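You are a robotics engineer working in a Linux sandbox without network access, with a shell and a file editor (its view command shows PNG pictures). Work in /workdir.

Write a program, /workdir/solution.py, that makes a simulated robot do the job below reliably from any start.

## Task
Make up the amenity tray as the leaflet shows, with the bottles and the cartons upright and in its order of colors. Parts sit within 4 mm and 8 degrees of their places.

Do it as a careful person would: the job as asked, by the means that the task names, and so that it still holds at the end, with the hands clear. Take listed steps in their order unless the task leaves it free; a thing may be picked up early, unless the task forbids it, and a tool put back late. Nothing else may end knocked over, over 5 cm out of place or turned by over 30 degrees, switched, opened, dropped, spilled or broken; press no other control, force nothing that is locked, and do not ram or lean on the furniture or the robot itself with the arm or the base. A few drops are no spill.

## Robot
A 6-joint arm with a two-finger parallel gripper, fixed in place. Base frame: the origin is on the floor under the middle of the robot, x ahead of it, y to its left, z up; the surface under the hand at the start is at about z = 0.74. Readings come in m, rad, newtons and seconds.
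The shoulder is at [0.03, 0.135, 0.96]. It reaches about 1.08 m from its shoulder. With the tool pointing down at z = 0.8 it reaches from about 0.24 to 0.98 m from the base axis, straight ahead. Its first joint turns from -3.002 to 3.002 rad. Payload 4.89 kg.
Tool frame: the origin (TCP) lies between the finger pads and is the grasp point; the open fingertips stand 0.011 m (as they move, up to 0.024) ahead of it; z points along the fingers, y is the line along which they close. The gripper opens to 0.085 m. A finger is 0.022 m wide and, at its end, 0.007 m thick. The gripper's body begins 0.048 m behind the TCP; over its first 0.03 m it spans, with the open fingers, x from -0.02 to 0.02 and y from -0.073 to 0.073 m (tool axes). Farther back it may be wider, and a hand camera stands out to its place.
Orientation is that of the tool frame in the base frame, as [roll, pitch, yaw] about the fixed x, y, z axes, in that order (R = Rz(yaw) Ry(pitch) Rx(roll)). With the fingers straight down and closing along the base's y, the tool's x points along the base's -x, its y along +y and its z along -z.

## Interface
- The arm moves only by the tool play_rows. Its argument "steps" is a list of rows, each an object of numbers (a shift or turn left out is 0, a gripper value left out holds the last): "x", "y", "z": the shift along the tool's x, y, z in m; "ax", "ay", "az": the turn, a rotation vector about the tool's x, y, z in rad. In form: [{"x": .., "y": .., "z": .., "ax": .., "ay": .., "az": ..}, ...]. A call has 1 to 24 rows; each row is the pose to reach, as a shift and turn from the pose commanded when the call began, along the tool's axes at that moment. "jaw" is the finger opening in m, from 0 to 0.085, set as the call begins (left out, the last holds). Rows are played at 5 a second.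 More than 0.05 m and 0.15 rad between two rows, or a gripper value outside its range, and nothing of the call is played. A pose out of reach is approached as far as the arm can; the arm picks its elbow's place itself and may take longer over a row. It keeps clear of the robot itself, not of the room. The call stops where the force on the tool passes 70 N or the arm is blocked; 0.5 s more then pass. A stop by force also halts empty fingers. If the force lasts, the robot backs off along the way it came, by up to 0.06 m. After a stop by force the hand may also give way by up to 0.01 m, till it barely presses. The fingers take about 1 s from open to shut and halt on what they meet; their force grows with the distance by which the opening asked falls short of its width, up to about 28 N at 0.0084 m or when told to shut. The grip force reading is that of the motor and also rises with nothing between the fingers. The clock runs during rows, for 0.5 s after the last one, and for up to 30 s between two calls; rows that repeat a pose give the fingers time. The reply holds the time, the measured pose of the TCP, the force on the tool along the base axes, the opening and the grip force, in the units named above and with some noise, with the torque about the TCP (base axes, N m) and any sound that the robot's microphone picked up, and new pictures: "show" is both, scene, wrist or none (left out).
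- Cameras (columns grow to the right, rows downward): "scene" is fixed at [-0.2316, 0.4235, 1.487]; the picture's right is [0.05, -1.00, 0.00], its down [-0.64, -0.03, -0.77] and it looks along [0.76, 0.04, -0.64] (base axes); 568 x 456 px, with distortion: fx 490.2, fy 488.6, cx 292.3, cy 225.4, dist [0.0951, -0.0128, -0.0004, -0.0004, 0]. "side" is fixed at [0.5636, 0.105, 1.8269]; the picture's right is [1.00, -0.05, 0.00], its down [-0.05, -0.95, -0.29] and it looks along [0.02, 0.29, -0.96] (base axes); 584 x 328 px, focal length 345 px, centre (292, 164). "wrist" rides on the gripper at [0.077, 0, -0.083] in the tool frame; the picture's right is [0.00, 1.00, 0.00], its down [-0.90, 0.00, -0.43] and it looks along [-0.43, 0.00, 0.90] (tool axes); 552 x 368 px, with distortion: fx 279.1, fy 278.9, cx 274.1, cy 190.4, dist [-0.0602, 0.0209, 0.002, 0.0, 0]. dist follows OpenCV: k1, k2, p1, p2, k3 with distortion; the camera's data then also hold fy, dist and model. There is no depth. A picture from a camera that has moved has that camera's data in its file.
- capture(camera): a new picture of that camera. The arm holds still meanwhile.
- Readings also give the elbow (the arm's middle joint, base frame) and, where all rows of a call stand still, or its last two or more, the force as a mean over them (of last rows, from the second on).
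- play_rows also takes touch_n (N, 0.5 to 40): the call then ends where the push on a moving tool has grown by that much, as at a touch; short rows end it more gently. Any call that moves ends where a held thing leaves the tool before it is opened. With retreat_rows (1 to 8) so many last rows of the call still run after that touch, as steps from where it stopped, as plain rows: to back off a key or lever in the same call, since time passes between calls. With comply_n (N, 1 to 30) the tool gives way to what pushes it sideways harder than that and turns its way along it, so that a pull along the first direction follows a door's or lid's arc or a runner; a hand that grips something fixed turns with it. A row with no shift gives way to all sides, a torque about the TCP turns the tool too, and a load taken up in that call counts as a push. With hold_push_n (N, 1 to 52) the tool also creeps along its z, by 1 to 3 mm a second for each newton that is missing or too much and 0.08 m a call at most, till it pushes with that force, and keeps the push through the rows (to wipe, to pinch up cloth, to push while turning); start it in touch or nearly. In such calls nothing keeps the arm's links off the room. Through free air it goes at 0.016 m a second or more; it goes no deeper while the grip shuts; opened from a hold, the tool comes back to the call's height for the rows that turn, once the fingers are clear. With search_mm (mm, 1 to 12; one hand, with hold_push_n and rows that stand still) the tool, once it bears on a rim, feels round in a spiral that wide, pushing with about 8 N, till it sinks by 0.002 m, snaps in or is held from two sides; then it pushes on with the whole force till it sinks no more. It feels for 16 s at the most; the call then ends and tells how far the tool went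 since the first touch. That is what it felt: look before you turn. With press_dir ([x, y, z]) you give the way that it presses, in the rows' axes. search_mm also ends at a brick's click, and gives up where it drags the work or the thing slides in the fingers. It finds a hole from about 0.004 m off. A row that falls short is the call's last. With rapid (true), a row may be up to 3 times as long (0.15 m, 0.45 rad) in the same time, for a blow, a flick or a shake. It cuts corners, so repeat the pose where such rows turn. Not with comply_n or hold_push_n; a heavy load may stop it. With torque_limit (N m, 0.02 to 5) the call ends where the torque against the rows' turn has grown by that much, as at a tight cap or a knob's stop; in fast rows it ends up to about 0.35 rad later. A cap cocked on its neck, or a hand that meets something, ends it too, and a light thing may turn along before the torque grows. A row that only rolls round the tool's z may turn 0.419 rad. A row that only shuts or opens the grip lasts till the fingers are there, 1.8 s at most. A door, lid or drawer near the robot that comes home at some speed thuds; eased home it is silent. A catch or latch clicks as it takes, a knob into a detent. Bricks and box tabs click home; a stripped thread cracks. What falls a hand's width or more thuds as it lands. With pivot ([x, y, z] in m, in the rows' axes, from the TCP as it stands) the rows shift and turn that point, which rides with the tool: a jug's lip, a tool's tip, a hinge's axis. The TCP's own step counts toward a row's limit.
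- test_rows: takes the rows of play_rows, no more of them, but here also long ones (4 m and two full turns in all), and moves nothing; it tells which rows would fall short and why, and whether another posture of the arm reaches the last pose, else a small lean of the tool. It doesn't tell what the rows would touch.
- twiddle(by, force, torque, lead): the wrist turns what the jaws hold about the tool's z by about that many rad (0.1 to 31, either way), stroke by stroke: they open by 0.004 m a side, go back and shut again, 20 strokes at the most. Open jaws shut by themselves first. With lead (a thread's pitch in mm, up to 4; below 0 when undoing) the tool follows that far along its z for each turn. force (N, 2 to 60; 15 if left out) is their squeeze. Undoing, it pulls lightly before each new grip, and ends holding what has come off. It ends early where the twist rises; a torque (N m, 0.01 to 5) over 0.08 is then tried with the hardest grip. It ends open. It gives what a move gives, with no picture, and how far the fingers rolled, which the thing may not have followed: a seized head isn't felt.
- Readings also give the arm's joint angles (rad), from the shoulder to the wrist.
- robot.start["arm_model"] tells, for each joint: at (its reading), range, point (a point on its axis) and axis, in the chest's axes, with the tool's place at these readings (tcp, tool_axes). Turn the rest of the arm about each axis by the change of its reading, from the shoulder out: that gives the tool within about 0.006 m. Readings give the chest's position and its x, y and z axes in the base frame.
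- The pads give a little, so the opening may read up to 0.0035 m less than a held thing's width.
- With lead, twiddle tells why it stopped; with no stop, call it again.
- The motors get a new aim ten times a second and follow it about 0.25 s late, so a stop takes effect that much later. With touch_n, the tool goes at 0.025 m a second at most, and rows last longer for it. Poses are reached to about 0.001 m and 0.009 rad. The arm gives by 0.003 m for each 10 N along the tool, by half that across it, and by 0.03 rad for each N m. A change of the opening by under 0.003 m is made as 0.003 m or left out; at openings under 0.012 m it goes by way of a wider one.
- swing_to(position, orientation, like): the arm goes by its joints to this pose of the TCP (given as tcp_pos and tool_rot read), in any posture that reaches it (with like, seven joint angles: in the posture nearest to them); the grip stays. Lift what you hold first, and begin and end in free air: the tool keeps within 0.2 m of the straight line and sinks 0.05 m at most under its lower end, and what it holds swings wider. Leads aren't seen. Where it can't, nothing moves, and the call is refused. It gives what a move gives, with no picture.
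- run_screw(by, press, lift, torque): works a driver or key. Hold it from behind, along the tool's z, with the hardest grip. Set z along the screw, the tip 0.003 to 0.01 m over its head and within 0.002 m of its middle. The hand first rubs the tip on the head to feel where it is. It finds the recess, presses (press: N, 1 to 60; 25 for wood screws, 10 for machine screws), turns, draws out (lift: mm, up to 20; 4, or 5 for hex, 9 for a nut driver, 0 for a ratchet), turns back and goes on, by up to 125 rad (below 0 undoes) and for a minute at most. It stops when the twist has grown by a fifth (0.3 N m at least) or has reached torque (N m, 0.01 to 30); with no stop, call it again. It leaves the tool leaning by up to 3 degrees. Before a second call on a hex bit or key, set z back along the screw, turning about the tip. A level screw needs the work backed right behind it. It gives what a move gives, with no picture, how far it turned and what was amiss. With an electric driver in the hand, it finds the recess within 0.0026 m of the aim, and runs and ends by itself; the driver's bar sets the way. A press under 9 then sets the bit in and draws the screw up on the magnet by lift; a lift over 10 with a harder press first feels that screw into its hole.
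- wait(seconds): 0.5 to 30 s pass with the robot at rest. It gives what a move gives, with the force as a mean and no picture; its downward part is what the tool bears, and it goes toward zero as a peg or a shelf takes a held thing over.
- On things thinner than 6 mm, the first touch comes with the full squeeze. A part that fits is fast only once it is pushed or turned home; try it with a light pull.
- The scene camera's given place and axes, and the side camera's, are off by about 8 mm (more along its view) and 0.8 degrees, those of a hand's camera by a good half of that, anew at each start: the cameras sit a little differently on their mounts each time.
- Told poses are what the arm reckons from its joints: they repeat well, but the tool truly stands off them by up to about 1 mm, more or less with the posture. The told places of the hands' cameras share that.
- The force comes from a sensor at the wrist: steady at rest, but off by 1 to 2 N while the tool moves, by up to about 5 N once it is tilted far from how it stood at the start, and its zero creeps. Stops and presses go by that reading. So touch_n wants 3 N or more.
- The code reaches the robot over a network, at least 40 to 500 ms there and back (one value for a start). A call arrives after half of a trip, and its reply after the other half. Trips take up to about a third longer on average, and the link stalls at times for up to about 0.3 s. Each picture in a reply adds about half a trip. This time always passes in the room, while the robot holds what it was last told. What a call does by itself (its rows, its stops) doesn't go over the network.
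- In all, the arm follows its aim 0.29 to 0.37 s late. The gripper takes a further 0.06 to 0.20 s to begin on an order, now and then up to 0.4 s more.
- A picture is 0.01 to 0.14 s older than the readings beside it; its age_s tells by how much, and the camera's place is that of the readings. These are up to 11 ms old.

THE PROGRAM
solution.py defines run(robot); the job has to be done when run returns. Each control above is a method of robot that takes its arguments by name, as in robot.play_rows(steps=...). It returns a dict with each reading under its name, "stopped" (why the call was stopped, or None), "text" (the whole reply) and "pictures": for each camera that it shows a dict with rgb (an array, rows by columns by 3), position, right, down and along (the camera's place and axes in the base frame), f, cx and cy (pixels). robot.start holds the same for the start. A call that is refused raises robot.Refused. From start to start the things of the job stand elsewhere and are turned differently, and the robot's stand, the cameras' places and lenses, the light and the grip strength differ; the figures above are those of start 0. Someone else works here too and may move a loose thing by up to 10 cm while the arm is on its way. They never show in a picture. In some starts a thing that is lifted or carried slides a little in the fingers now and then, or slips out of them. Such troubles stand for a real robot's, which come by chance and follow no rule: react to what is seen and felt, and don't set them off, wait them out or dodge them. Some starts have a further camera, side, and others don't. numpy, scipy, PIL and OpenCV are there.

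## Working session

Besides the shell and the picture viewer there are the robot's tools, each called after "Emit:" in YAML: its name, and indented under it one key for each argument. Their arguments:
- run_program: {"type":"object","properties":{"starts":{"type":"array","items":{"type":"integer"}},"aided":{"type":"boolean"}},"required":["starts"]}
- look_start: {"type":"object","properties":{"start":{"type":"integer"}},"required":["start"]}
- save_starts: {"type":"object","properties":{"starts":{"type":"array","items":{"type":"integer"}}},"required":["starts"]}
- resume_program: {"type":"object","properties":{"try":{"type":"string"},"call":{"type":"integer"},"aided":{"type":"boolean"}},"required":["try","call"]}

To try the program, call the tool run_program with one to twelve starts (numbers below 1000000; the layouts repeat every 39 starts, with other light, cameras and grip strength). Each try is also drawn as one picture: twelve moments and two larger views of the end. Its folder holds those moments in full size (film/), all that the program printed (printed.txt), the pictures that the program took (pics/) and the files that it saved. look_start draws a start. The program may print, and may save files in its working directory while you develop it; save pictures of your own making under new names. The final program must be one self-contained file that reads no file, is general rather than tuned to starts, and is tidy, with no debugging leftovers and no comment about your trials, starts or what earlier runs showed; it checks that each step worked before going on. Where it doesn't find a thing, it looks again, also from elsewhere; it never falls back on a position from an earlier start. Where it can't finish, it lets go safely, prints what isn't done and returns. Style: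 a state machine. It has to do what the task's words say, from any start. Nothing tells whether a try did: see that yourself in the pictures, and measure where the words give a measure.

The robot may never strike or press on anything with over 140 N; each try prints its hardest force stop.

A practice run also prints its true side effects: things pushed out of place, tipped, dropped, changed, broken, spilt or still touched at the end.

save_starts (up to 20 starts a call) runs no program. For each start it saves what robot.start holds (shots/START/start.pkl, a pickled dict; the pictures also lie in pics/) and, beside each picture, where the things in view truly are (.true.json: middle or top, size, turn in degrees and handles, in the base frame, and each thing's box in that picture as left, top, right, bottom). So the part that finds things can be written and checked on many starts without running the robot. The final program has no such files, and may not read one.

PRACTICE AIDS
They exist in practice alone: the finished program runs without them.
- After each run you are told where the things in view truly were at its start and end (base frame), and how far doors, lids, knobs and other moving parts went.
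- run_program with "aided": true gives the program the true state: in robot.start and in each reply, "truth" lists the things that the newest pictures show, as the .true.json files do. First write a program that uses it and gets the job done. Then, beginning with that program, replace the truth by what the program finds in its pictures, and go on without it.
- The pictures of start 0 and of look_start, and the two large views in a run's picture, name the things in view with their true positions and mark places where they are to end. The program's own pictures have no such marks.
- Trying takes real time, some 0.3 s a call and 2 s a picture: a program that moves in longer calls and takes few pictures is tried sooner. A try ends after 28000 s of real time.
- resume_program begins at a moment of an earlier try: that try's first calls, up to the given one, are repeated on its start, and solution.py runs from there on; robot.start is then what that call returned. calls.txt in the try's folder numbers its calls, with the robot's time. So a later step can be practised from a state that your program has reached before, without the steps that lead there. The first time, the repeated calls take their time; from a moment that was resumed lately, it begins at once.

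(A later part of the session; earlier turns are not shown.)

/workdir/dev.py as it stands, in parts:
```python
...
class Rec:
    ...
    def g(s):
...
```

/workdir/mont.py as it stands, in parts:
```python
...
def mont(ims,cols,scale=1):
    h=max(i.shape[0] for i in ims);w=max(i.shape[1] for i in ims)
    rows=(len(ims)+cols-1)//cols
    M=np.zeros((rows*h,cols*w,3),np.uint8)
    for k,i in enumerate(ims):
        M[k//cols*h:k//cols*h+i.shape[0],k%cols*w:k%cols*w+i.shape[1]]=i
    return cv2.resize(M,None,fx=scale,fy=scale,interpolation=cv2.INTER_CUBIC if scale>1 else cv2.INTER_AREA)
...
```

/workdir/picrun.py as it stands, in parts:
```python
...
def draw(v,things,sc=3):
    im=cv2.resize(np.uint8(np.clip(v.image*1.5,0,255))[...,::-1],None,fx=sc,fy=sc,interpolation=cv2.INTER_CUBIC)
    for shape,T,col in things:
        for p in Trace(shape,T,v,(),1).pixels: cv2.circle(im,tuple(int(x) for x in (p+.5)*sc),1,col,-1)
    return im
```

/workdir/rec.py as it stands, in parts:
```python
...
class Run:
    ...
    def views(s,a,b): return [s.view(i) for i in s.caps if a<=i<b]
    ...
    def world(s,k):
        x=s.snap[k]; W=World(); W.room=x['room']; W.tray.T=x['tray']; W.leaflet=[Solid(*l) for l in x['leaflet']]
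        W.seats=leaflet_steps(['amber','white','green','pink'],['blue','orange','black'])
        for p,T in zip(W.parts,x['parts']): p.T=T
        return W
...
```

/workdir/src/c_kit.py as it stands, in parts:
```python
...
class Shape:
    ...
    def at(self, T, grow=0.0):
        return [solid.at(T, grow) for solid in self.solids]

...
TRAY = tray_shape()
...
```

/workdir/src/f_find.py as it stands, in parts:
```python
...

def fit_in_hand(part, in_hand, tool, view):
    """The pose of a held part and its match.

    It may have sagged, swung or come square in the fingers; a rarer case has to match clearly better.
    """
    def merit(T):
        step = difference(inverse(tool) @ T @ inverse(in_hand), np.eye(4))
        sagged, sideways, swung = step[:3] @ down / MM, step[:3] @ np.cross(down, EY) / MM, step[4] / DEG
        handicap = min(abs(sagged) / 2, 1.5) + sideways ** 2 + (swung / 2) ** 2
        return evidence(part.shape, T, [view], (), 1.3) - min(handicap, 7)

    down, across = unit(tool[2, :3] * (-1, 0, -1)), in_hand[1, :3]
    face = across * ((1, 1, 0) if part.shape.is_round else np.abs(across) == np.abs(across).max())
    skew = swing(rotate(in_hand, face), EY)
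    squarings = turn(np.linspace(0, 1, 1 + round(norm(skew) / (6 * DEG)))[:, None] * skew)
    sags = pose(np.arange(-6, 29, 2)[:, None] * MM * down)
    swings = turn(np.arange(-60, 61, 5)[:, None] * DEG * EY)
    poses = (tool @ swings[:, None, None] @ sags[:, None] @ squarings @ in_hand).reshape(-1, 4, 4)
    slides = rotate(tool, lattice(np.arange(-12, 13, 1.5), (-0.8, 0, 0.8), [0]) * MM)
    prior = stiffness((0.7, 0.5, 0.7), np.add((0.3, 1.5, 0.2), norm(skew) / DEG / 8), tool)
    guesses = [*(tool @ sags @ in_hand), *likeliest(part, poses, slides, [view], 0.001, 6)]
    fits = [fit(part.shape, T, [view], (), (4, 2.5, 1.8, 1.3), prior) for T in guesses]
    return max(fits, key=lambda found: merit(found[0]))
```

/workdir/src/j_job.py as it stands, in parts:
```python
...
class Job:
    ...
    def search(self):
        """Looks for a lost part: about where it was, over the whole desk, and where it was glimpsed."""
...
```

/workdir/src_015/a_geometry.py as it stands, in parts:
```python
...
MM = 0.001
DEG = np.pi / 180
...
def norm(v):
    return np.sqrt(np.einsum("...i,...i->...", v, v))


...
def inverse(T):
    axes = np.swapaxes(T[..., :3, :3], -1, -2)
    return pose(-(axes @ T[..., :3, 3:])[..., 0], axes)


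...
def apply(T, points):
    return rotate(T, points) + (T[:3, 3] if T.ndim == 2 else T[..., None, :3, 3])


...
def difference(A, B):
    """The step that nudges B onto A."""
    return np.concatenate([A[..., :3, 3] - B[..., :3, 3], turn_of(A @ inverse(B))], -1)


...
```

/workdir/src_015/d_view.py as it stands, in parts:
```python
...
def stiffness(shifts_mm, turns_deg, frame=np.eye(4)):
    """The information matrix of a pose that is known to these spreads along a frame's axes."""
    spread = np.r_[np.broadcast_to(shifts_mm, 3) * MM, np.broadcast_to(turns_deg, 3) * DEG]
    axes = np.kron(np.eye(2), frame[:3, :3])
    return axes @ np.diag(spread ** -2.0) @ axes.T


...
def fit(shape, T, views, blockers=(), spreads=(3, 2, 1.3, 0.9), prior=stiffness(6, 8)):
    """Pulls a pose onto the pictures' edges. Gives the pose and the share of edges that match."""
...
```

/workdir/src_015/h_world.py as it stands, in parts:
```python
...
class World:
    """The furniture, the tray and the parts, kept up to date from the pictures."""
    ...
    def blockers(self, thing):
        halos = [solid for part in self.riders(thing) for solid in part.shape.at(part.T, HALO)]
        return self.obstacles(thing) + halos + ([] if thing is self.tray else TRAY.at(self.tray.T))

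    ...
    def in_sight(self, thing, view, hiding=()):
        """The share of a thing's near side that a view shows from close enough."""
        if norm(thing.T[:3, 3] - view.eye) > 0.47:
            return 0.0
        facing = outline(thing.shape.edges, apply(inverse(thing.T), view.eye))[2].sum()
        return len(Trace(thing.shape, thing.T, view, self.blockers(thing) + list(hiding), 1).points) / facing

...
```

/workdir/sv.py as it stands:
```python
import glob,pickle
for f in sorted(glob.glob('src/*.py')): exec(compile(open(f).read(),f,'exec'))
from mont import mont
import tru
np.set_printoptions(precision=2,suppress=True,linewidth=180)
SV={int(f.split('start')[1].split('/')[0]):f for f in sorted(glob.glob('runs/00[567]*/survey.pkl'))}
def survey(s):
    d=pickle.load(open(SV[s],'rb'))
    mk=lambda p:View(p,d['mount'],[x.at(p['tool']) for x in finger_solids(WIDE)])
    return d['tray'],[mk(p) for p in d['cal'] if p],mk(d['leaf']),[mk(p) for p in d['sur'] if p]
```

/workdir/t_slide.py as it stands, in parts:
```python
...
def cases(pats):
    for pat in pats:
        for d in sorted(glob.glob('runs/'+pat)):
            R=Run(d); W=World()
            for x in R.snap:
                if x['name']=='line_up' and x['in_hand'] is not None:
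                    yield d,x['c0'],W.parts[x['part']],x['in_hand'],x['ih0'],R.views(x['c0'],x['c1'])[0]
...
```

Emit:
run_program:
  starts: [203,140,147,133,192,124]
  aided: true

```text
start 203: the program ran to its end; ended at 979 s after 449 calls; force stops 0; side effects: none; picture: runs/021_start203/film.png
truly, at the start (base frame, m): bamboo bottle stand middle [0.37, 0.891, 0.765], turned -80.0 degrees; guest shampoo bottle middle [0.267, 0.697, 0.794], turned 179.0 degrees; guest conditioner bottle middle [0.25, 0.809, 0.794], turned -59.0 degrees; guest body wash bottle middle [0.213, 0.759, 0.794], turned 48.0 degrees; guest lotion bottle middle [0.361, 0.714, 0.794], turned -45.0 degrees; soap saucer middle [0.099, 0.658, 0.755], turned 125.0 degrees; wrapped soap middle [0.267, 0.599, 0.761], turned -45.0 degrees; frosted rinsing glass middle [0.747, 0.402, 0.79], turned 44.0 degrees; glass cover middle [0.664, 0.325, 0.756], turned 103.0 degrees; frosted rinsing glass middle [0.859, 0.37, 0.79], turned -160.0 degrees; glass cover middle [0.781, 0.281, 0.756], turned 53.0 degrees; dental kit carton middle [0.713, 0.24, 0.783], turned 102.0 degrees; shower cap carton middle [0.563, 0.273, 0.783], turned -108.0 degrees; cotton pad carton middle [0.605, 0.231, 0.783], turned 23.0 degrees; amenity tray middle [0.481, 0.502, 0.762], turned -45.0 degrees
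truly, at the end (base frame, m): bamboo bottle stand middle [0.468, 0.587, 0.772], turned 135.0 degrees; guest shampoo bottle middle [0.424, 0.631, 0.806], turned 130.0 degrees; guest conditioner bottle middle [0.454, 0.602, 0.806], turned -134.0 degrees; guest body wash bottle middle [0.483, 0.573, 0.806], turned -32.0 degrees; guest lotion bottle middle [0.512, 0.542, 0.806], turned 114.0 degrees; soap saucer middle [0.38, 0.543, 0.772], turned -45.0 degrees; wrapped soap middle [0.38, 0.542, 0.784], turned -45.0 degrees; frosted rinsing glass middle [0.556, 0.496, 0.796], turned 4.0 degrees; glass cover middle [0.555, 0.496, 0.831], turned 168.0 degrees; frosted rinsing glass middle [0.602, 0.449, 0.796], turned 161.0 degrees; glass cover middle [0.602, 0.449, 0.831], turned 82.0 degrees; dental kit carton middle [0.449, 0.47, 0.789], turned -45.0 degrees; shower cap carton middle [0.49, 0.429, 0.789], turned -45.0 degrees; cotton pad carton middle [0.53, 0.388, 0.789], turned -46.0 degrees; amenity tray middle [0.481, 0.502, 0.762], turned -45.0 degrees; amenity board middle [0.499, 0.52, 0.745], turned -45.0 degrees
The tray is made up as the leaflet shows.

start 140: the program ran to its end; ended at 772 s after 382 calls; force stops 0; side effects: none; picture: runs/021_start140/film.png
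truly, at the start (base frame, m): bamboo bottle stand middle [0.732, 0.155, 0.766], turned -90.0 degrees; guest shampoo bottle middle [0.596, 0.145, 0.794], turned -178.0 degrees; guest conditioner bottle middle [0.671, 0.248, 0.794], turned -30.0 degrees; guest body wash bottle middle [0.608, 0.253, 0.794], turned -47.0 degrees; guest lotion bottle middle [0.66, 0.1, 0.794], turned -90.0 degrees; soap saucer middle [0.426, 0.146, 0.755], turned -140.0 degrees; wrapped soap middle [0.512, 0.085, 0.761], turned -90.0 degrees; frosted rinsing glass middle [0.717, -0.383, 0.79], turned 95.0 degrees; glass cover middle [0.609, -0.362, 0.756], turned 125.0 degrees; frosted rinsing glass middle [0.753, -0.508, 0.79], turned -35.0 degrees; glass cover middle [0.636, -0.497, 0.756], turned 126.0 degrees; dental kit carton middle [0.554, -0.496, 0.783], turned -55.0 degrees; shower cap carton middle [0.477, -0.371, 0.783], turned 39.0 degrees; cotton pad carton middle [0.525, -0.424, 0.783], turned -90.0 degrees; amenity tray middle [0.595, -0.135, 0.762], turned -90.0 degrees; amenity board middle [0.62, -0.135, 0.745], turned -90.0 degrees
truly, at the end (base frame, m): bamboo bottle stand middle [0.645, -0.067, 0.772], turned 90.0 degrees; guest shampoo bottle middle [0.645, -0.004, 0.806], turned 76.0 degrees; guest conditioner bottle middle [0.645, -0.046, 0.806], turned 45.0 degrees; guest body wash bottle middle [0.645, -0.088, 0.806], turned -53.0 degrees; guest lotion bottle middle [0.645, -0.13, 0.806], turned -22.0 degrees; soap saucer middle [0.551, -0.035, 0.772], turned -90.0 degrees; wrapped soap middle [0.551, -0.036, 0.784], turned -90.0 degrees; frosted rinsing glass middle [0.643, -0.192, 0.796], turned 29.0 degrees; glass cover middle [0.642, -0.192, 0.831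], turned 13.0 degrees; frosted rinsing glass middle [0.643, -0.259, 0.796], turned 133.0 degrees; glass cover middle [0.643, -0.26, 0.831], turned 3.0 degrees; dental kit carton middle [0.548, -0.134, 0.789], turned -90.0 degrees; shower cap carton middle [0.549, -0.193, 0.789], turned -90.0 degrees; cotton pad carton middle [0.548, -0.251, 0.789], turned -90.0 degrees; amenity tray middle [0.595, -0.135, 0.762], turned -90.0 degrees; amenity board middle [0.62, -0.135, 0.745], turned -90.0 degrees
The tray is made up as the leaflet shows.

start 147: the program ran to its end; ended at 882 s after 420 calls; force stops 0; side effects: none; picture: runs/021_start147/film.png
truly, at the start (base frame, m): bamboo bottle stand middle [0.744, 0.293, 0.766], turned 92.0 degrees; guest shampoo bottle middle [0.59, 0.2, 0.794], turned -90.0 degrees; guest conditioner bottle middle [0.66, 0.305, 0.794], turned -90.0 degrees; guest body wash bottle middle [0.627, 0.356, 0.794], turned 71.0 degrees; guest lotion bottle middle [0.636, 0.254, 0.794], turned -63.0 degrees; soap saucer middle [0.544, 0.327, 0.759], turned -100.0 degrees; wrapped soap middle [0.47, 0.21, 0.761], turned 0.0 degrees; frosted rinsing glass middle [0.718, -0.286, 0.79], turned -39.0 degrees; glass cover middle [0.63, -0.265, 0.756], turned -90.0 degrees; frosted rinsing glass middle [0.762, -0.417, 0.79], turned 107.0 degrees; glass cover middle [0.624, -0.394, 0.756], turned -136.0 degrees; dental kit carton middle [0.544, -0.428, 0.783], turned 104.0 degrees; shower cap carton middle [0.553, -0.317, 0.783], turned -148.0 degrees; cotton pad carton middle [0.467, -0.259, 0.783], turned -37.0 degrees; amenity tray middle [0.595, -0.035, 0.762], turned -90.0 degrees
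truly, at the end (base frame, m): bamboo bottle stand middle [0.645, 0.033, 0.772], turned -90.0 degrees; guest shampoo bottle middle [0.644, 0.096, 0.806], turned 37.0 degrees; guest conditioner bottle middle [0.645, 0.053, 0.806], turned 96.0 degrees; guest body wash bottle middle [0.644, 0.012, 0.806], turned 56.0 degrees; guest lotion bottle middle [0.644, -0.03, 0.806], turned 101.0 degrees; soap saucer middle [0.55, 0.065, 0.772], turned -90.0 degrees; wrapped soap middle [0.55, 0.065, 0.784], turned -90.0 degrees; frosted rinsing glass middle [0.642, -0.092, 0.796], turned -7.0 degrees; glass cover middle [0.642, -0.092, 0.831], turned -66.0 degrees; frosted rinsing glass middle [0.642, -0.16, 0.796], turned 30.0 degrees; glass cover middle [0.643, -0.159, 0.831], turned -51.0 degrees; dental kit carton middle [0.549, -0.035, 0.789], turned 90.0 degrees; shower cap carton middle [0.548, -0.093, 0.789], turned 90.0 degrees; cotton pad carton middle [0.549, -0.151, 0.789], turned 90.0 degrees; amenity tray middle [0.595, -0.035, 0.762], turned -90.0 degrees; amenity board middle [0.62, -0.035, 0.745], turned -90.0 degrees
The tray is made up as the leaflet shows.

start 133: the program ran to its end; ended at 747 s after 398 calls; force stops 0; side effects: none; picture: runs/021_start133/film.png
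truly, at the start (base frame, m): bamboo bottle stand middle [0.443, 0.733, 0.766], turned -45.0 degrees; guest shampoo bottle middle [0.36, 0.631, 0.794], turned -110.0 degrees; guest conditioner bottle middle [0.319, 0.729, 0.794], turned -88.0 degrees; guest body wash bottle middle [0.126, 0.666, 0.756], turned 47.0 degrees; guest lotion bottle middle [0.415, 0.668, 0.794], turned -15.0 degrees; soap saucer middle [0.272, 0.609, 0.759], turned -30.0 degrees; wrapped soap middle [0.315, 0.514, 0.761], turned -114.0 degrees; frosted rinsing glass middle [0.806, 0.361, 0.79], turned -45.0 degrees; glass cover middle [0.739, 0.293, 0.756], turned -45.0 degrees; frosted rinsing glass middle [0.865, 0.317, 0.79], turned 43.0 degrees; glass cover middle [0.858, 0.192, 0.756], turned 109.0 degrees; dental kit carton middle [0.76, 0.124, 0.783], turned -45.0 degrees; shower cap carton middle [0.498, 0.298, 0.783], turned -30.0 degrees; cotton pad carton middle [0.696, 0.18, 0.783], turned 89.0 degrees
truly, at the end (base frame, m): bamboo bottle stand middle [0.539, 0.515, 0.772], turned 135.0 degrees; guest shampoo bottle middle [0.495, 0.559, 0.806], turned 33.0 degrees; guest conditioner bottle middle [0.523, 0.53, 0.806], turned -9.0 degrees; guest body wash bottle middle [0.553, 0.5, 0.806], turned 118.0 degrees; guest lotion bottle middle [0.583, 0.47, 0.806], turned 20.0 degrees; soap saucer middle [0.45, 0.471, 0.772], turned 135.0 degrees; wrapped soap middle [0.449, 0.471, 0.784], turned -45.0 degrees; frosted rinsing glass middle [0.626, 0.426, 0.796], turned -91.0 degrees; glass cover middle [0.626, 0.425, 0.831], turned 161.0 degrees; frosted rinsing glass middle [0.673, 0.378, 0.796], turned -3.0 degrees; glass cover middle [0.673, 0.378, 0.831], turned -162.0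 degrees; dental kit carton middle [0.519, 0.399, 0.789], turned -44.0 degrees; shower cap carton middle [0.559, 0.358, 0.789], turned 135.0 degrees; cotton pad carton middle [0.602, 0.317, 0.789], turned -45.0 degrees; amenity tray middle [0.552, 0.431, 0.762], turned -45.0 degrees; amenity board middle [0.569, 0.449, 0.745], turned -45.0 degrees
The tray is made up as the leaflet shows.

start 192: the program ran to its end; ended at 908 s after 460 calls; force stops 0; side effects: none; picture: runs/021_start192/film.png
truly, at the start (base frame, m): bamboo bottle stand middle [0.517, 0.769, 0.766], turned 49.0 degrees; guest shampoo bottle middle [0.489, 0.45, 0.794], turned -176.0 degrees; guest conditioner bottle middle [0.386, 0.75, 0.794], turned -25.0 degrees; guest body wash bottle middle [0.311, 0.777, 0.756], turned 44.0 degrees; guest lotion bottle middle [0.537, 0.679, 0.794], turned -45.0 degrees; soap saucer middle [0.309, 0.572, 0.755], turned 176.0 degrees; wrapped soap middle [0.445, 0.588, 0.761], turned -33.0 degrees; frosted rinsing glass middle [0.956, 0.412, 0.79], turned 58.0 degrees; glass cover middle [0.845, 0.329, 0.756], turned -45.0 degrees; frosted rinsing glass middle [1.073, 0.213, 0.766], turned -129.0 degrees; glass cover middle [0.919, 0.28, 0.756], turned -69.0 degrees; dental kit carton middle [0.905, 0.188, 0.783], turned 121.0 degrees; shower cap carton middle [0.724, 0.221, 0.783], turned -15.0 degrees; cotton pad carton middle [0.774, 0.29, 0.783], turned 157.0 degrees; amenity tray middle [0.658, 0.467, 0.762], turned -45.0 degrees; amenity board middle [0.675, 0.484, 0.745], turned -45.0 degrees
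truly, at the end (base frame, m): bamboo bottle stand middle [0.644, 0.55, 0.772], turned -45.0 degrees; guest shampoo bottle middle [0.598, 0.594, 0.806], turned 67.0 degrees; guest conditioner bottle middle [0.629, 0.565, 0.806], turned -114.0 degrees; guest body wash bottle middle [0.659, 0.536, 0.806], turned 57.0 degrees; guest lotion bottle middle [0.689, 0.505, 0.806], turned 78.0 degrees; soap saucer middle [0.555, 0.506, 0.772], turned 135.0 degrees; wrapped soap middle [0.554, 0.507, 0.784], turned 135.0 degrees; frosted rinsing glass middle [0.731, 0.46, 0.796], turned 164.0 degrees; glass cover middle [0.731, 0.461, 0.831], turned -98.0 degrees; frosted rinsing glass middle [0.778, 0.413, 0.796], turned -161.0 degrees; glass cover middle [0.778, 0.413, 0.831], turned -152.0 degrees; dental kit carton middle [0.626, 0.434, 0.789], turned 135.0 degrees; shower cap carton middle [0.666, 0.393, 0.789], turned 135.0 degrees; cotton pad carton middle [0.706, 0.352, 0.789], turned 135.0 degrees; amenity tray middle [0.658, 0.467, 0.762], turned -45.0 degrees; amenity board middle [0.675, 0.484, 0.745], turned -45.0 degrees
The tray is made up as the leaflet shows.

start 124: the program ran to its end; ended at 798 s after 406 calls; force stops 0; side effects: none; picture: runs/021_start124/film.png
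truly, at the start (base frame, m): bamboo bottle stand middle [0.401, 0.771, 0.766], turned 42.0 degrees; guest shampoo bottle middle [0.416, 0.694, 0.794], turned -175.0 degrees; guest conditioner bottle middle [0.259, 0.694, 0.794], turned -22.0 degrees; guest body wash bottle middle [0.311, 0.655, 0.794], turned 69.0 degrees; guest lotion bottle middle [0.382, 0.644, 0.794], turned -125.0 degrees; soap saucer middle [0.158, 0.595, 0.759], turned -32.0 degrees; wrapped soap middle [0.302, 0.493, 0.761], turned -45.0 degrees; frosted rinsing glass middle [0.791, 0.355, 0.79], turned -143.0 degrees; glass cover middle [0.708, 0.27, 0.756], turned -100.0 degrees; frosted rinsing glass middle [0.881, 0.262, 0.79], turned -79.0 degrees; glass cover middle [0.764, 0.104, 0.756], turned 66.0 degrees; dental kit carton middle [0.913, 0.14, 0.75], turned -130.0 degrees; shower cap carton middle [0.597, 0.138, 0.783], turned 68.0 degrees; cotton pad carton middle [0.671, 0.142, 0.783], turned -45.0 degrees; amenity tray middle [0.516, 0.396, 0.762], turned -45.0 degrees; amenity board middle [0.534, 0.414, 0.745], turned -45.0 degrees
truly, at the end (base frame, m): bamboo bottle stand middle [0.503, 0.48, 0.772], turned -45.0 degrees; guest shampoo bottle middle [0.459, 0.525, 0.806], turned 4.0 degrees; guest conditioner bottle middle [0.488, 0.496, 0.806], turned -16.0 degrees; guest body wash bottle middle [0.517, 0.466, 0.806], turned 21.0 degrees; guest lotion bottle middle [0.548, 0.436, 0.806], turned -24.0 degrees; soap saucer middle [0.414, 0.436, 0.772], turned -45.0 degrees; wrapped soap middle [0.414, 0.436, 0.784], turned 135.0 degrees; frosted rinsing glass middle [0.59, 0.39, 0.796], turned 36.0 degrees; glass cover middle [0.591, 0.391, 0.831], turned -138.0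 degrees; frosted rinsing glass middle [0.639, 0.343, 0.796], turned -115.0 degrees; glass cover middle [0.638, 0.343, 0.831], turned -124.0 degrees; dental kit carton middle [0.483, 0.363, 0.789], turned -45.0 degrees; shower cap carton middle [0.524, 0.323, 0.789], turned 136.0 degrees; cotton pad carton middle [0.566, 0.281, 0.789], turned -45.0 degrees; amenity tray middle [0.516, 0.396, 0.762], turned -45.0 degrees; amenity board middle [0.534, 0.414, 0.745], turned -45.0 degrees
The tray is made up as the leaflet shows.
```

```bash
cd /workdir; python - <<'E'
import glob,re
for f in sorted(glob.glob('runs/021_*/log.txt')):
    out=[];cur=None
    for l in open(f):
        if 'plan>approach' in l:
            if cur and cur[0]: out.append(' '.join(cur[1:]))
            cur=[False,re.search(r'approach (.*?) at',l).group(1).split()[-1]]
        if cur is None: continue
        if 'FAKE' in l: cur[0]=True; cur.append('F'+l.split()[-1])
        m=re.search(r'inhand \[(.*?)\]',l)
        if m:
            v=[float(x) for x in m.group(1).split()]; cur.append(f'({v[0]:.0f},{v[2]:.0f},{v[4]:.0f}°)'); cur[0]|=abs(v[2])>2.5 or abs(v[4])>3
        m=re.search(r'set_down>(\w+) off \[(.*?)\]',l)
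        if m: cur.append(m.group(1)[:3]+m.group(2).split()[2]); cur[0]|=m.group(1)!='release'
        for k in ('left the tool','FAIL','LEANT','no free way'):
            if k in l and 'STOP' not in l: cur.append(k); cur[0]=True
    if cur[0]: out.append(' '.join(cur[1:]))
    print(f[9:17],' | '.join(out))
E
```

```text
start124 glass F12.1 (-0,12,-0°) (0,-0,-0°) rel0.2 | cover F1.7 (-0,2,0°) rel0.6 | cover F2.3 (0,2,0°) rel0.6 | carton F10.5 (1,10,-0°) (0,-0,0°) rel-0. | carton F10.0 (-0,10,-0°) (0,0,0°) rel-0.2
start133 stand F4.9 (2,4,0°) (-0,-0,0°) rel0.5 | bottle F17.3 (-1,18,1°) (-0,-0,0°) rel0.1 | bottle F15.4 (0,15,0°) (-0,0,0°) rel-0. | bottle F17.9 (-0,18,1°) (-0,0,0°) rel0.1 | glass F11.3 (0,11,-0°) (-0,0,-0°) rel0. | cover F2.5 (-0,2,0°) (-0,0,-0°) rel1. | saucer F3.3 (-0,3,-1°) (-0,0,-0°) rel0.3 | carton F12.9 (0,12,-0°) (-0,0,0°) rel0.4
start140 stand F4.4 (0,4,0°) (0,-0,-0°) rel0.2 | glass F12.3 (-0,13,0°) (0,-0,0°) rel0.2 | soap F5.2 (-0,5,-0°) (-0,0,-0°) rel0.3 | carton (-0,4,0°) (0,0,0°) rel-0.4
start147 stand F6.5 (-1,6,-0°) (0,-0,0°) rel0.3 | bottle F12.6 (-0,13,0°) (0,0,0°) rel-0. | bottle F16.6 (-0,18,1°) (0,0,-0°) rel-0.4 | glass F12.4 (-0,12,0°) (0,-0,0°) rel0.5 | cover F1.7 (-0,2,0°) rel0.2 | saucer (-0,0,-0°) car18.8 left the tool | soap F3.6 left the tool | soap F5.4 (-0,6,-0°) (0,-0,-0°) rel0.5 | carton F17.4 (-0,18,0°) (0,0,-0°) rel-0.3
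start192 bottle F17.3 left the tool | glass left the tool | glass (-1,0,-0°) car25.5 (4,6,-1°) (-0,-1,1°) rel1. | cover F2.8 (0,2,0°) (0,-1,0°) rel1.6 | carton F10.9 (0,11,-0°) (-0,0,-0°) rel0.4
start203 stand (-0,0,-0°) car26.7 (0,-0,-1°) car26.2 (-0,-0,-0°) rel1. | bottle F12.7 (0,13,0°) (-0,0,0°) rel-0. | bottle F12.9 left the tool | bottle F18.5 (-1,19,1°) (-1,-0,-0°) rel0.3 | glass (-0,4,-1°) (0,-0,-0°) rel0.3 | glass F14.5 (0,15,0°) (-0,-0,-0°) rel-0.2 | cover F3.0 (-0,3,-0°) (1,-1,1°) rel0.8 | saucer (1,3,-1°) (-0,1,-0°) rel-0.4 | carton F12.5 (0,12,-0°) (0,-0,-0°) rel0.3 | carton F12.6 (1,12,-0°) (-0,-0,-0°) rel0.3 | carton F11.7 (0,12,-0°) (-0,-0,0°) rel0.3
```

```bash
cd /workdir && grep -B4 -A3 -E "set_down>carry" runs/021_start{203,147,192}/log.txt -h | cut -c1-190; grep -h -E "set_down>carry" runs/01[1247]*/log.txt | awk '{print $7,$8}' | tr '\n' ';'; sed -n '/^def paced/,/^class Arm/p' src/g_arm.py
```

```text
56 t137 grasp>lift gap 46.0 jaw 40.0 F [0.0, 18.0] f [ 0.3 -1.6 -0.5]
62 t158 line_up>set_down gap 46.0 inhand [-0.3 -0.3  0.2  0.  -0.1  0. ] tray [-0.2  0.1  0. ] q0.93
  STOP 66 row 9: touch [-1.7  0.6 -0.7]
  STOP 67 row 5: touch [-1.3  0.  -2. ]
64 t167 set_down>carry off [ 0.7  0.3 26.7 -0.2 -0.  -0.1] f [-1.3  1.  -2.1]
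69 t171 line_up>set_down gap 46.0 inhand [ 0.  -0.1 -0.1  0.1 -0.7 -0. ] tray [ 0.1 -0.   0. ] q0.93
  STOP 73 row 9: touch [-2.   0.7 -1.3]
  STOP 74 row 5: touch [-1.7  0.6 -1.9]
71 t180 set_down>carry off [ 0.  -0.5 26.2 -0.  -0.2  0.2] f [-1.4  1.1 -2.1]
76 t184 line_up>set_down gap 46.0 inhand [-0.5  0.  -0.2 -0.  -0.4  0.1] tray [-0.   0.2  0. ] q0.92
  STOP 80 row 9: touch [-1.5  0.8 -1.8]
78 t192 set_down>release off [-0.7  0.7  1.   0.1 -0.1 -0.1] f [-1.7 -2.4  1. ]
--
269 t584 grasp>lift gap 56.0 jaw 50.0 F [0.0, 25.7] f [-1.1 -0.4  1.7]
274 t594 line_up>set_down gap 56.0 inhand [-0.1  0.8  0.4 -0.1 -0.3  0.2] tray [0. 0. 0.] q0.87
  STOP 278 row 9: touch [-1.1  0.1 -0.2]
  STOP 279 row 4: touch [-0.7  0.1  0.1]
276 t603 set_down>carry off [ 0.7  0.1 18.8 -0.2  0.   0. ] f [ 0.  -0.1 -1.4]
  STOP 281 row 5: the held thing left the tool [-0.5  0.2  0.7]
280 t604 carry NOWAY stopped in row 5: the held thing left the tool; the commanded pose is now the measured one
281 t609 recover>choose 
--
266 t557 grasp>lift gap 53.7 jaw 48.0 F [0.1, 19.6] f [-0.6  0.4  0.2]
271 t568 line_up>set_down gap 53.7 inhand [-1.2 -0.1  0.3  0.1 -0.5 -0. ] tray [-0.3 -0.3  0. ] q0.77
  STOP 275 row 12: touch [ 1.9 -0.8 -1. ]
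  STOP 276 row 5: touch [ 1.4 -0.4 -0.2]
273 t577 set_down>carry off [-0.5  0.1 25.5 -0.1  0.1  0.3] f [ 1.9 -0.5 -2.7]
278 t580 line_up>carry gap 53.7 inhand [ 3.7  0.4  5.9 -0.1 -0.6  0.1] tray [-0.1  0.1 -0. ] q0.75
281 t583 line_up>set_down gap 53.7 inhand [-0.3  0.4 -0.8 -0.   0.9  0. ] tray [-0.3 -0.2  0.1] q0.78
283 t588 set_down>release off [-0.4 -0.3  1.   0.4  0.  -0.2] f [1.3 0.4 0.9]
-0.1 21.4;21.2 -0.;0.5 14.2;29.6 -0.2;-0.1 28.5;-0.3 28.4;-0.3 28.4;-0.7 32.1;-0.1 24.8;24.4 -0.2;24.1 0.1;0.1 25.6;0.1 26.;26.4 -0.2;-1.1 26.4;26.6 0.;-0.2 26.;def paced(way, speed):
    """A pose for each row along a way, at up to `speed` m/s, easing in and out."""
    steps = difference(way[1:], way[:-1])
    cost = np.r_[0, np.cumsum(np.maximum(norm(steps[:, :3]), norm(steps[:, 3:]) / 3) + 1e-9)]
    pace = np.convolve(np.ones(int(cost[-1] * 5 / speed) + 1), np.ones(3 if speed > 0.03 else 1))
    at = np.interp(np.cumsum(pace) / pace.sum() * cost[-1], cost, np.arange(len(way)))
    index = np.minimum(at.astype(int), len(steps) - 1)
    return nudged(way[index], steps[index] * (at - index)[:, None])


class Arm:
```

```bash
cd /workdir && export OMP_NUM_THREADS=1; python - <<'E'
from t_slide import *
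import t_slide,re
s=open('src_015/f_find.py').read(); g=dict(fit.__globals__); exec(s[s.index('def fit_in_hand'):],g); oldf=g['fit_in_hand']
def MD(d): return np.r_[d[:3]/MM,d[3:]/DEG].round(1)
ims=[]
for pat,cs in (('021*203',(62,69)),('021*147',(274,)),('021*192',(271,278))):
  for d,c,p,ih,ih0,v in cases([pat]):
    if c in cs:
        T,q=oldf(p,ih0,v.tool,v)
        print(pat,c,'old',MD(difference(inverse(v.tool)@T,ih0)),'new',MD(difference(ih,ih0)))
        R=Run(d); x=R.snap[R.at(c,'line_up')]; W=R.world(R.at(c,'line_up'))
        if c in (62,274,271,278): ims.append(draw(v,[(p.shape,v.tool@ih),(TRAY,x['tray'])],2)[:,200:900])
cv2.imwrite('v/a.png',mont(ims,2,1))
E
```

```text
021*203 62 old [-0.3 -0.3  0.2  0.  -0.1  0. ] new [-0.3 -0.3  0.2  0.  -0.1  0. ]
021*203 69 old [ 0.  -0.1 -0.1  0.1 -0.7 -0. ] new [ 0.  -0.1 -0.1  0.1 -0.7 -0. ]
021*147 274 old [-0.1  0.8  0.4 -0.1 -0.3  0.2] new [-0.1  0.8  0.4 -0.1 -0.3  0.2]
021*192 271 old [-0.9 -0.1  0.   0.1 -0.8 -0. ] new [-1.2 -0.1  0.3  0.1 -0.5 -0. ]
021*192 278 old [-0.1  0.4 -0.  -0.1  0.   0.1] new [ 3.7  0.4  5.9 -0.1 -0.6  0.1]
```

View /workdir/v/a.png

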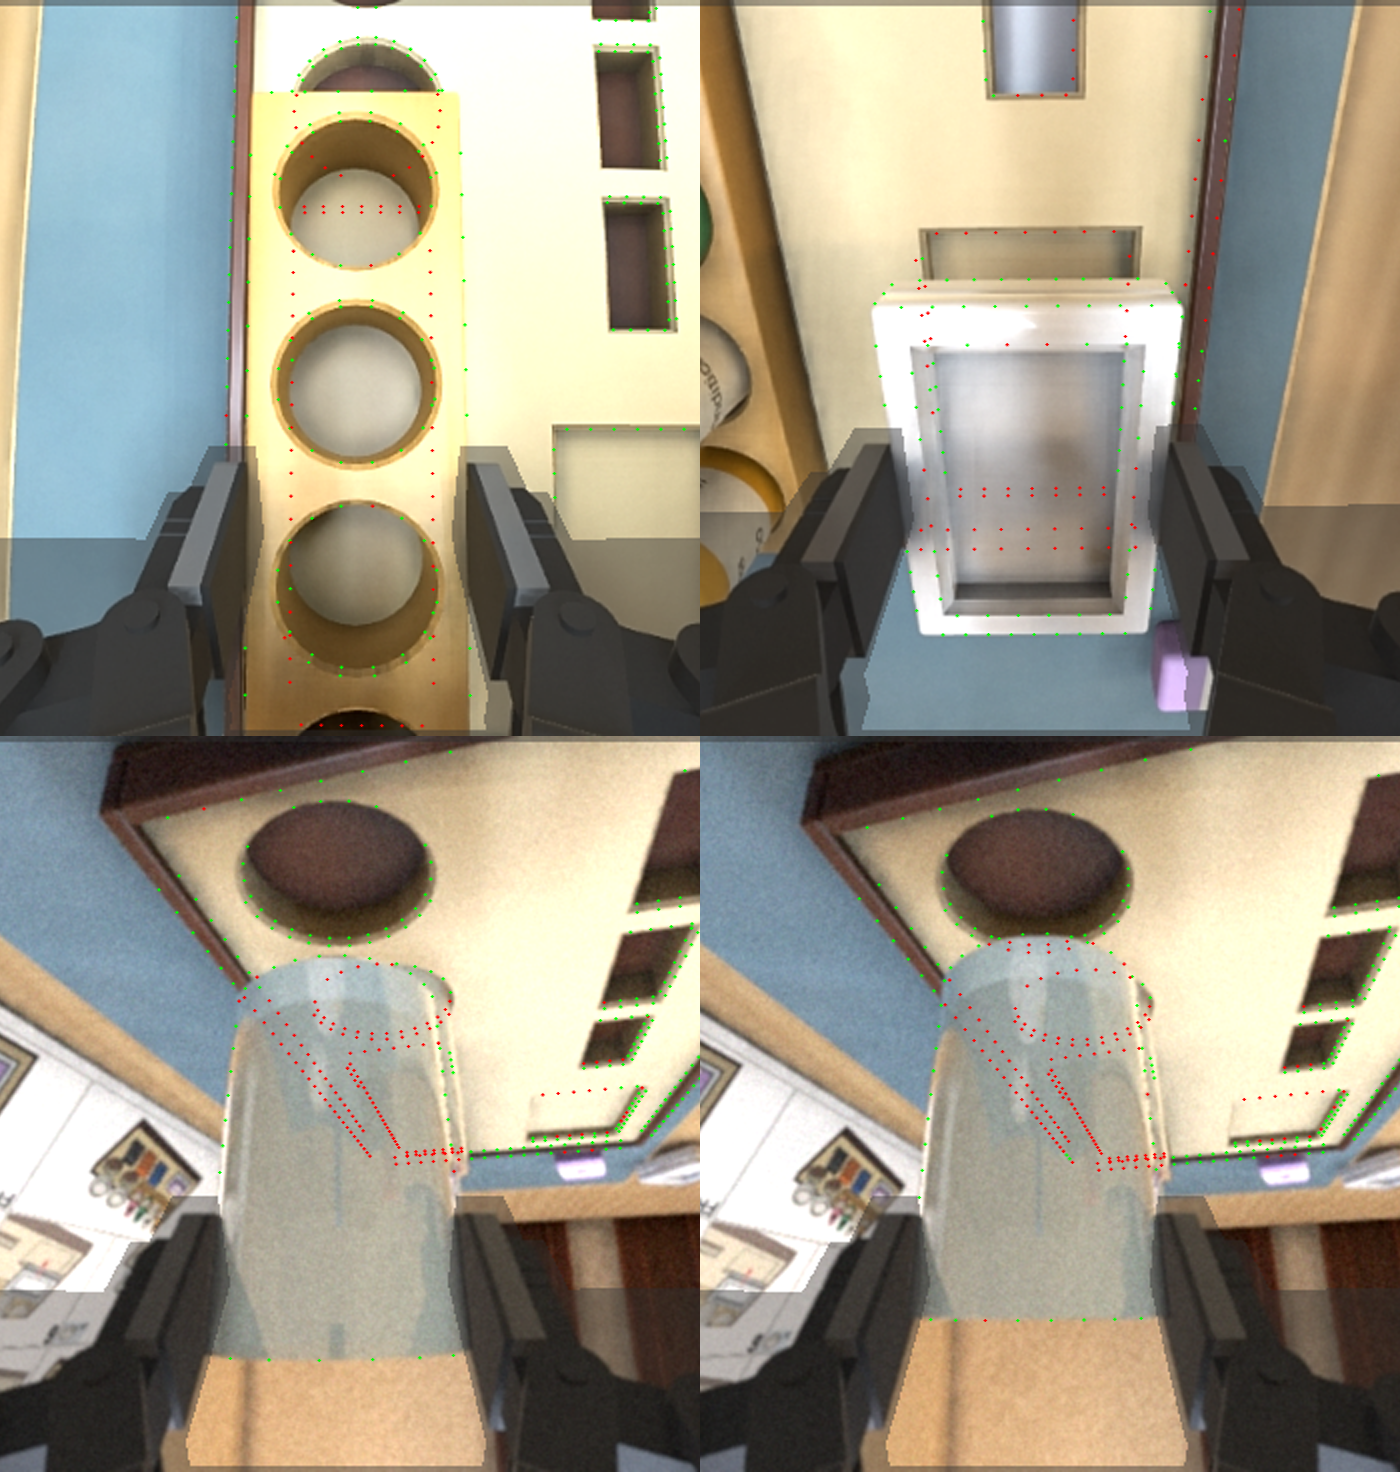

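```bash
cd /workdir && export OMP_NUM_THREADS=1; cat > t_drift.py <<'E'
from rec import *
import sys
def MD(d): return np.r_[d[:3]/MM,d[3:]/DEG].round(1)
for pat in sys.argv[1:]:
  for d in sorted(glob.glob('runs/'+pat)):
    R=Run(d); W=World(); T0=[x['room'] for x in R.snap if x['name']=='survey'][0]; prev=T0; out=[]; worst=0
    for x in R.snap[3:]:
        e=MD(difference(inverse(T0)@x['tray'],np.eye(4)))[[0,1,5]]
        ends=np.array([[-.13,0,0],[.13,0,0]])
        j=norm(apply(x['tray'],ends)-apply(prev,ends)).max()/MM; worst=max(worst,norm(apply(x['tray'],ends)-apply(T0,ends)).max()/MM)
        if j>1.6: out.append(f"{x['c0']}{x['name'][:2]}:{W.parts[x['part']].name.split()[-1]}{list(map(float,e))}")
        prev=x['tray']
    if out: print(d[5:],round(worst,1),' '.join(out))
E
python t_drift.py '021*' '014*' '012*t1[13]?' '012*t12[1256]'
```

```text
021_start147 1.1 406ch:carton[0.4, 0.2, -0.2]
014_start140 3.1 373li:carton[0.1, 0.5, 1.1]
014_start142 1.4 334ch:carton[0.1, 0.3, -0.1]
014_start151 1.7 106li:stand[-0.9, -0.9, 0.2]
012_start131 1.4 353li:carton[0.7, 0.3, -0.2]
012_start134 1.3 311li:saucer[-0.3, 0.8, 0.0]
012_start135 1.2 345li:saucer[0.7, -0.5, 0.1] 432li:carton[-0.3, -0.1, 0.2]
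012_start125 1.5 356ch:carton[0.3, 0.1, -0.5]
012_start126 1.7 347li:carton[0.5, 0.5, -0.2] 379li:carton[0.1, 0.6, -0.5] 385ch:carton[-0.5, -0.3, 0.1]
```

```bash
cd /workdir && export OMP_NUM_THREADS=1; awk '/^2[3-9][0-9] |^3[01][0-9] /' runs/021_start147/log.txt | cut -c1-170 | sed -n 1,30p; python - <<'E'
from rec import *
def MD(d): return np.r_[d[:3]/MM,d[3:]/DEG].round(1)
R=Run('021*147')
for k,x in enumerate(R.snap):
    if x['name'] in('line_up','check') and 225<x['c0']<330:
        W=R.world(k); v=R.views(x['c0'],x['c1'])[0]; p=W.parts[x['part']]
        hid=p.shape.at(v.tool@x['in_hand'],MM) if x['in_hand'] is not None else []
        B=W.blockers(W.tray)+hid
        T,q=fit(TRAY,W.tray.T,[v],B,prior=stiffness((0.7, 0.7, 0.02), (0.02, 0.02, 0.7)))
        T2,q2=fit(TRAY,W.tray.T,[v],B,(6,4,2.5,1.5,.9),prior=stiffness((3,3,3), (1,1,2)))
        print(x['c0'],x['name'],p.name,round(W.in_sight(W.tray,v,hid),2),MD(difference(T,W.tray.T)),round(q,2),MD(difference(T2,W.tray.T)),round(q2,2))
E
```

```text
230 t505 line_up>set_down gap 59.6 inhand [ 0.3  0.4  0.2  0.  -0.1  0. ] tray [-0.6 -0.3 -0. ] q0.90 holder [ 0.   0.2 -0. ]
232 t511 set_down>release off [-0.8  0.6  0.2 -0.2 -0.2  0.3] f [-0.4 -0.3  0.9]
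236 t521 check>choose misfit [-0.5  0.6  0.   0.  -0.  -0. ]
240 t521 plan>approach glass cover at [359.1  30.1   6.5  -0.   -0.   99.4] w60 c1.5 tilt0
240 t534 approach>grasp moved [ 0.2 -0.   0.   0.   0.   0. ]
247 t539 grasp>lift gap 59.6 jaw 55.5 F [0.2, 16.6] f [0.  0.1 0.9]
252 t550 line_up>set_down gap 59.1 inhand [-0.3  0.6  1.8  0.   0.1 -0. ] tray [0.6 0.1 0. ] q0.88 holder [-0.1  0.2 -0. ]
254 t556 set_down>release off [0.1 0.2 0.2 0.4 0.  0.1] f [-0.3  0.2  2.7]
258 t565 check>choose misfit [ 0.6  0.5  0.  -0.   0.   0. ]
262 t565 plan>approach saucer at [-361.8  -54.3    9.    -0.1   -0.   169.7] w56 c1.5 tilt0
262 t577 approach>grasp moved [ 0.2 -0.3 -0.   0.   0.   0. ]
269 t584 grasp>lift gap 56.0 jaw 50.0 F [0.0, 25.7] f [-1.1 -0.4  1.7]
274 t594 line_up>set_down gap 56.0 inhand [-0.1  0.8  0.4 -0.1 -0.3  0.2] tray [0. 0. 0.] q0.87
276 t603 set_down>carry off [ 0.7  0.1 18.8 -0.2  0.   0. ] f [ 0.  -0.1 -1.4]
280 t604 carry NOWAY stopped in row 5: the held thing left the tool; the commanded pose is now the measured one
281 t609 recover>choose 
283 t626 search>choose saucer #1 [ -99.7  -46.    21.6    0.1    0.  -180. ] moved 44.9 0.87 0.87 0.87
293 t626 plan>approach soap at [-244.7 -127.8   11.    -0.    -0.    90.6] w36 c1.1 tilt0
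293 t639 approach>grasp moved [ 0.8 -0.5 -0.   0.   0.  -0.4]
300 t645 grasp>lift gap 36.1 jaw 32.0 F [0.1, 16.8] f [ 0.2 -0.3  0.5]
303 t649 carry NOWAY stopped in row 5: the held thing left the tool; the commanded pose is now the measured one
304 t653 recover>choose 
306 t670 search>choose soap #1 [-245.4 -125.1   11.     0.    -0.   -95.6] moved 128.2 0.89 0.89 0.90
316 t670 plan>approach soap at [-245.4 -125.1   11.     0.    -0.   -95.6] w36 c1.1 tilt0
316 t683 approach>grasp moved [ 0.2  0.4 -0.  -0.   0.   0.3]
230 line_up glass cover 0.38 [-0. -0.  0.  0.  0. -0.] 0.95 [ 0. -0.  0.  0.  0. -0.] 0.95
236 check glass cover 0.44 [-0.  0. -0.  0.  0.  0.] 0.92 [ 0.  -0.1 -0.  -0.   0.4 -0. ] 0.91
252 line_up glass cover 0.33 [ 0.  0. -0.  0.  0. -0.] 0.97 [ 0.   0.   0.   0.1  0.1 -0. ] 0.96
258 check glass cover 0.52 [-0. -0.  0.  0.  0. -0.] 0.91 [ 0.  -0.1  0.2  0.   0.2  0. ] 0.91
274 line_up saucer 0.09 [-1.4 -1.2 -0.  -0.  -0.   0.1] 0.88 [-1.5 -1.3 -0.3 -0.   0.   0. ] 0.89
328 line_up soap 0.2 [-0.1 -0.   0.  -0.   0.  -0. ] 0.94 [-0.1 -0.1 -0.  -0.1 -0.  -0. ] 0.95
```

```bash
cd /workdir && ls && cat build.sh && wc -l src/* && grep -n "in_sight" src/*.py
```

```text
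__pycache__
base0.py
build.sh
cal12.pkl
cal12b.pkl
cal12c.pkl
cal12d.pkl
capm.py
cnt.py
col.py
col2.py
col3.py
collect.py
colors.pkl
dev.py
ed.py
exp1.py
exp2.py
final_015.py
lab.py
labels.pkl
lg.py
m0.py
m1.py
m2.py
m3.py
m4.py
m5.py
meas.py
mont.py
peek.py
picrun.py
pics
plans.pkl
plot.py
rec.py
runs
shots
solution.py
src
src_015
st.py
start0
stress.py
stress2.py
sv.py
t1.py
t2.py
t_chk.py
t_cls.py
t_drift.py
t_find.py
t_find2.py
t_leaf.py
t_lu.py
t_rep.py
t_rep2.py
t_rim.py
t_slide.py
t_slide2.py
t_tray.py
t_world.py
trays.pkl
tru.py
v
#!/bin/bash
# ./build.sh [extra files]: no args = final program
cd /workdir; cat src/*.py "$@" > solution.py; python -m py_compile solution.py && wc -l solution.py
  152 src/a_geometry.py
  100 src/b_edges.py
  103 src/c_kit.py
   39 src/d0_color.py
  160 src/d_view.py
  116 src/e_tray.py
  138 src/f_find.py
  163 src/g_arm.py
  241 src/h_world.py
  308 src/i_plan.py
  359 src/j_job.py
 1879 total
src/h_world.py:158:    def in_sight(self, thing, view, hiding=()):
src/h_world.py:175:        in_sight = self.in_sight(thing, view, hiding)
src/h_world.py:176:        if share > LIKELY and in_sight > 0.1:
src/h_world.py:178:        return share > 0.3 or in_sight < 0.3
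src/h_world.py:192:        views = [view for view in views if self.in_sight(part, view) > 0.45]
```

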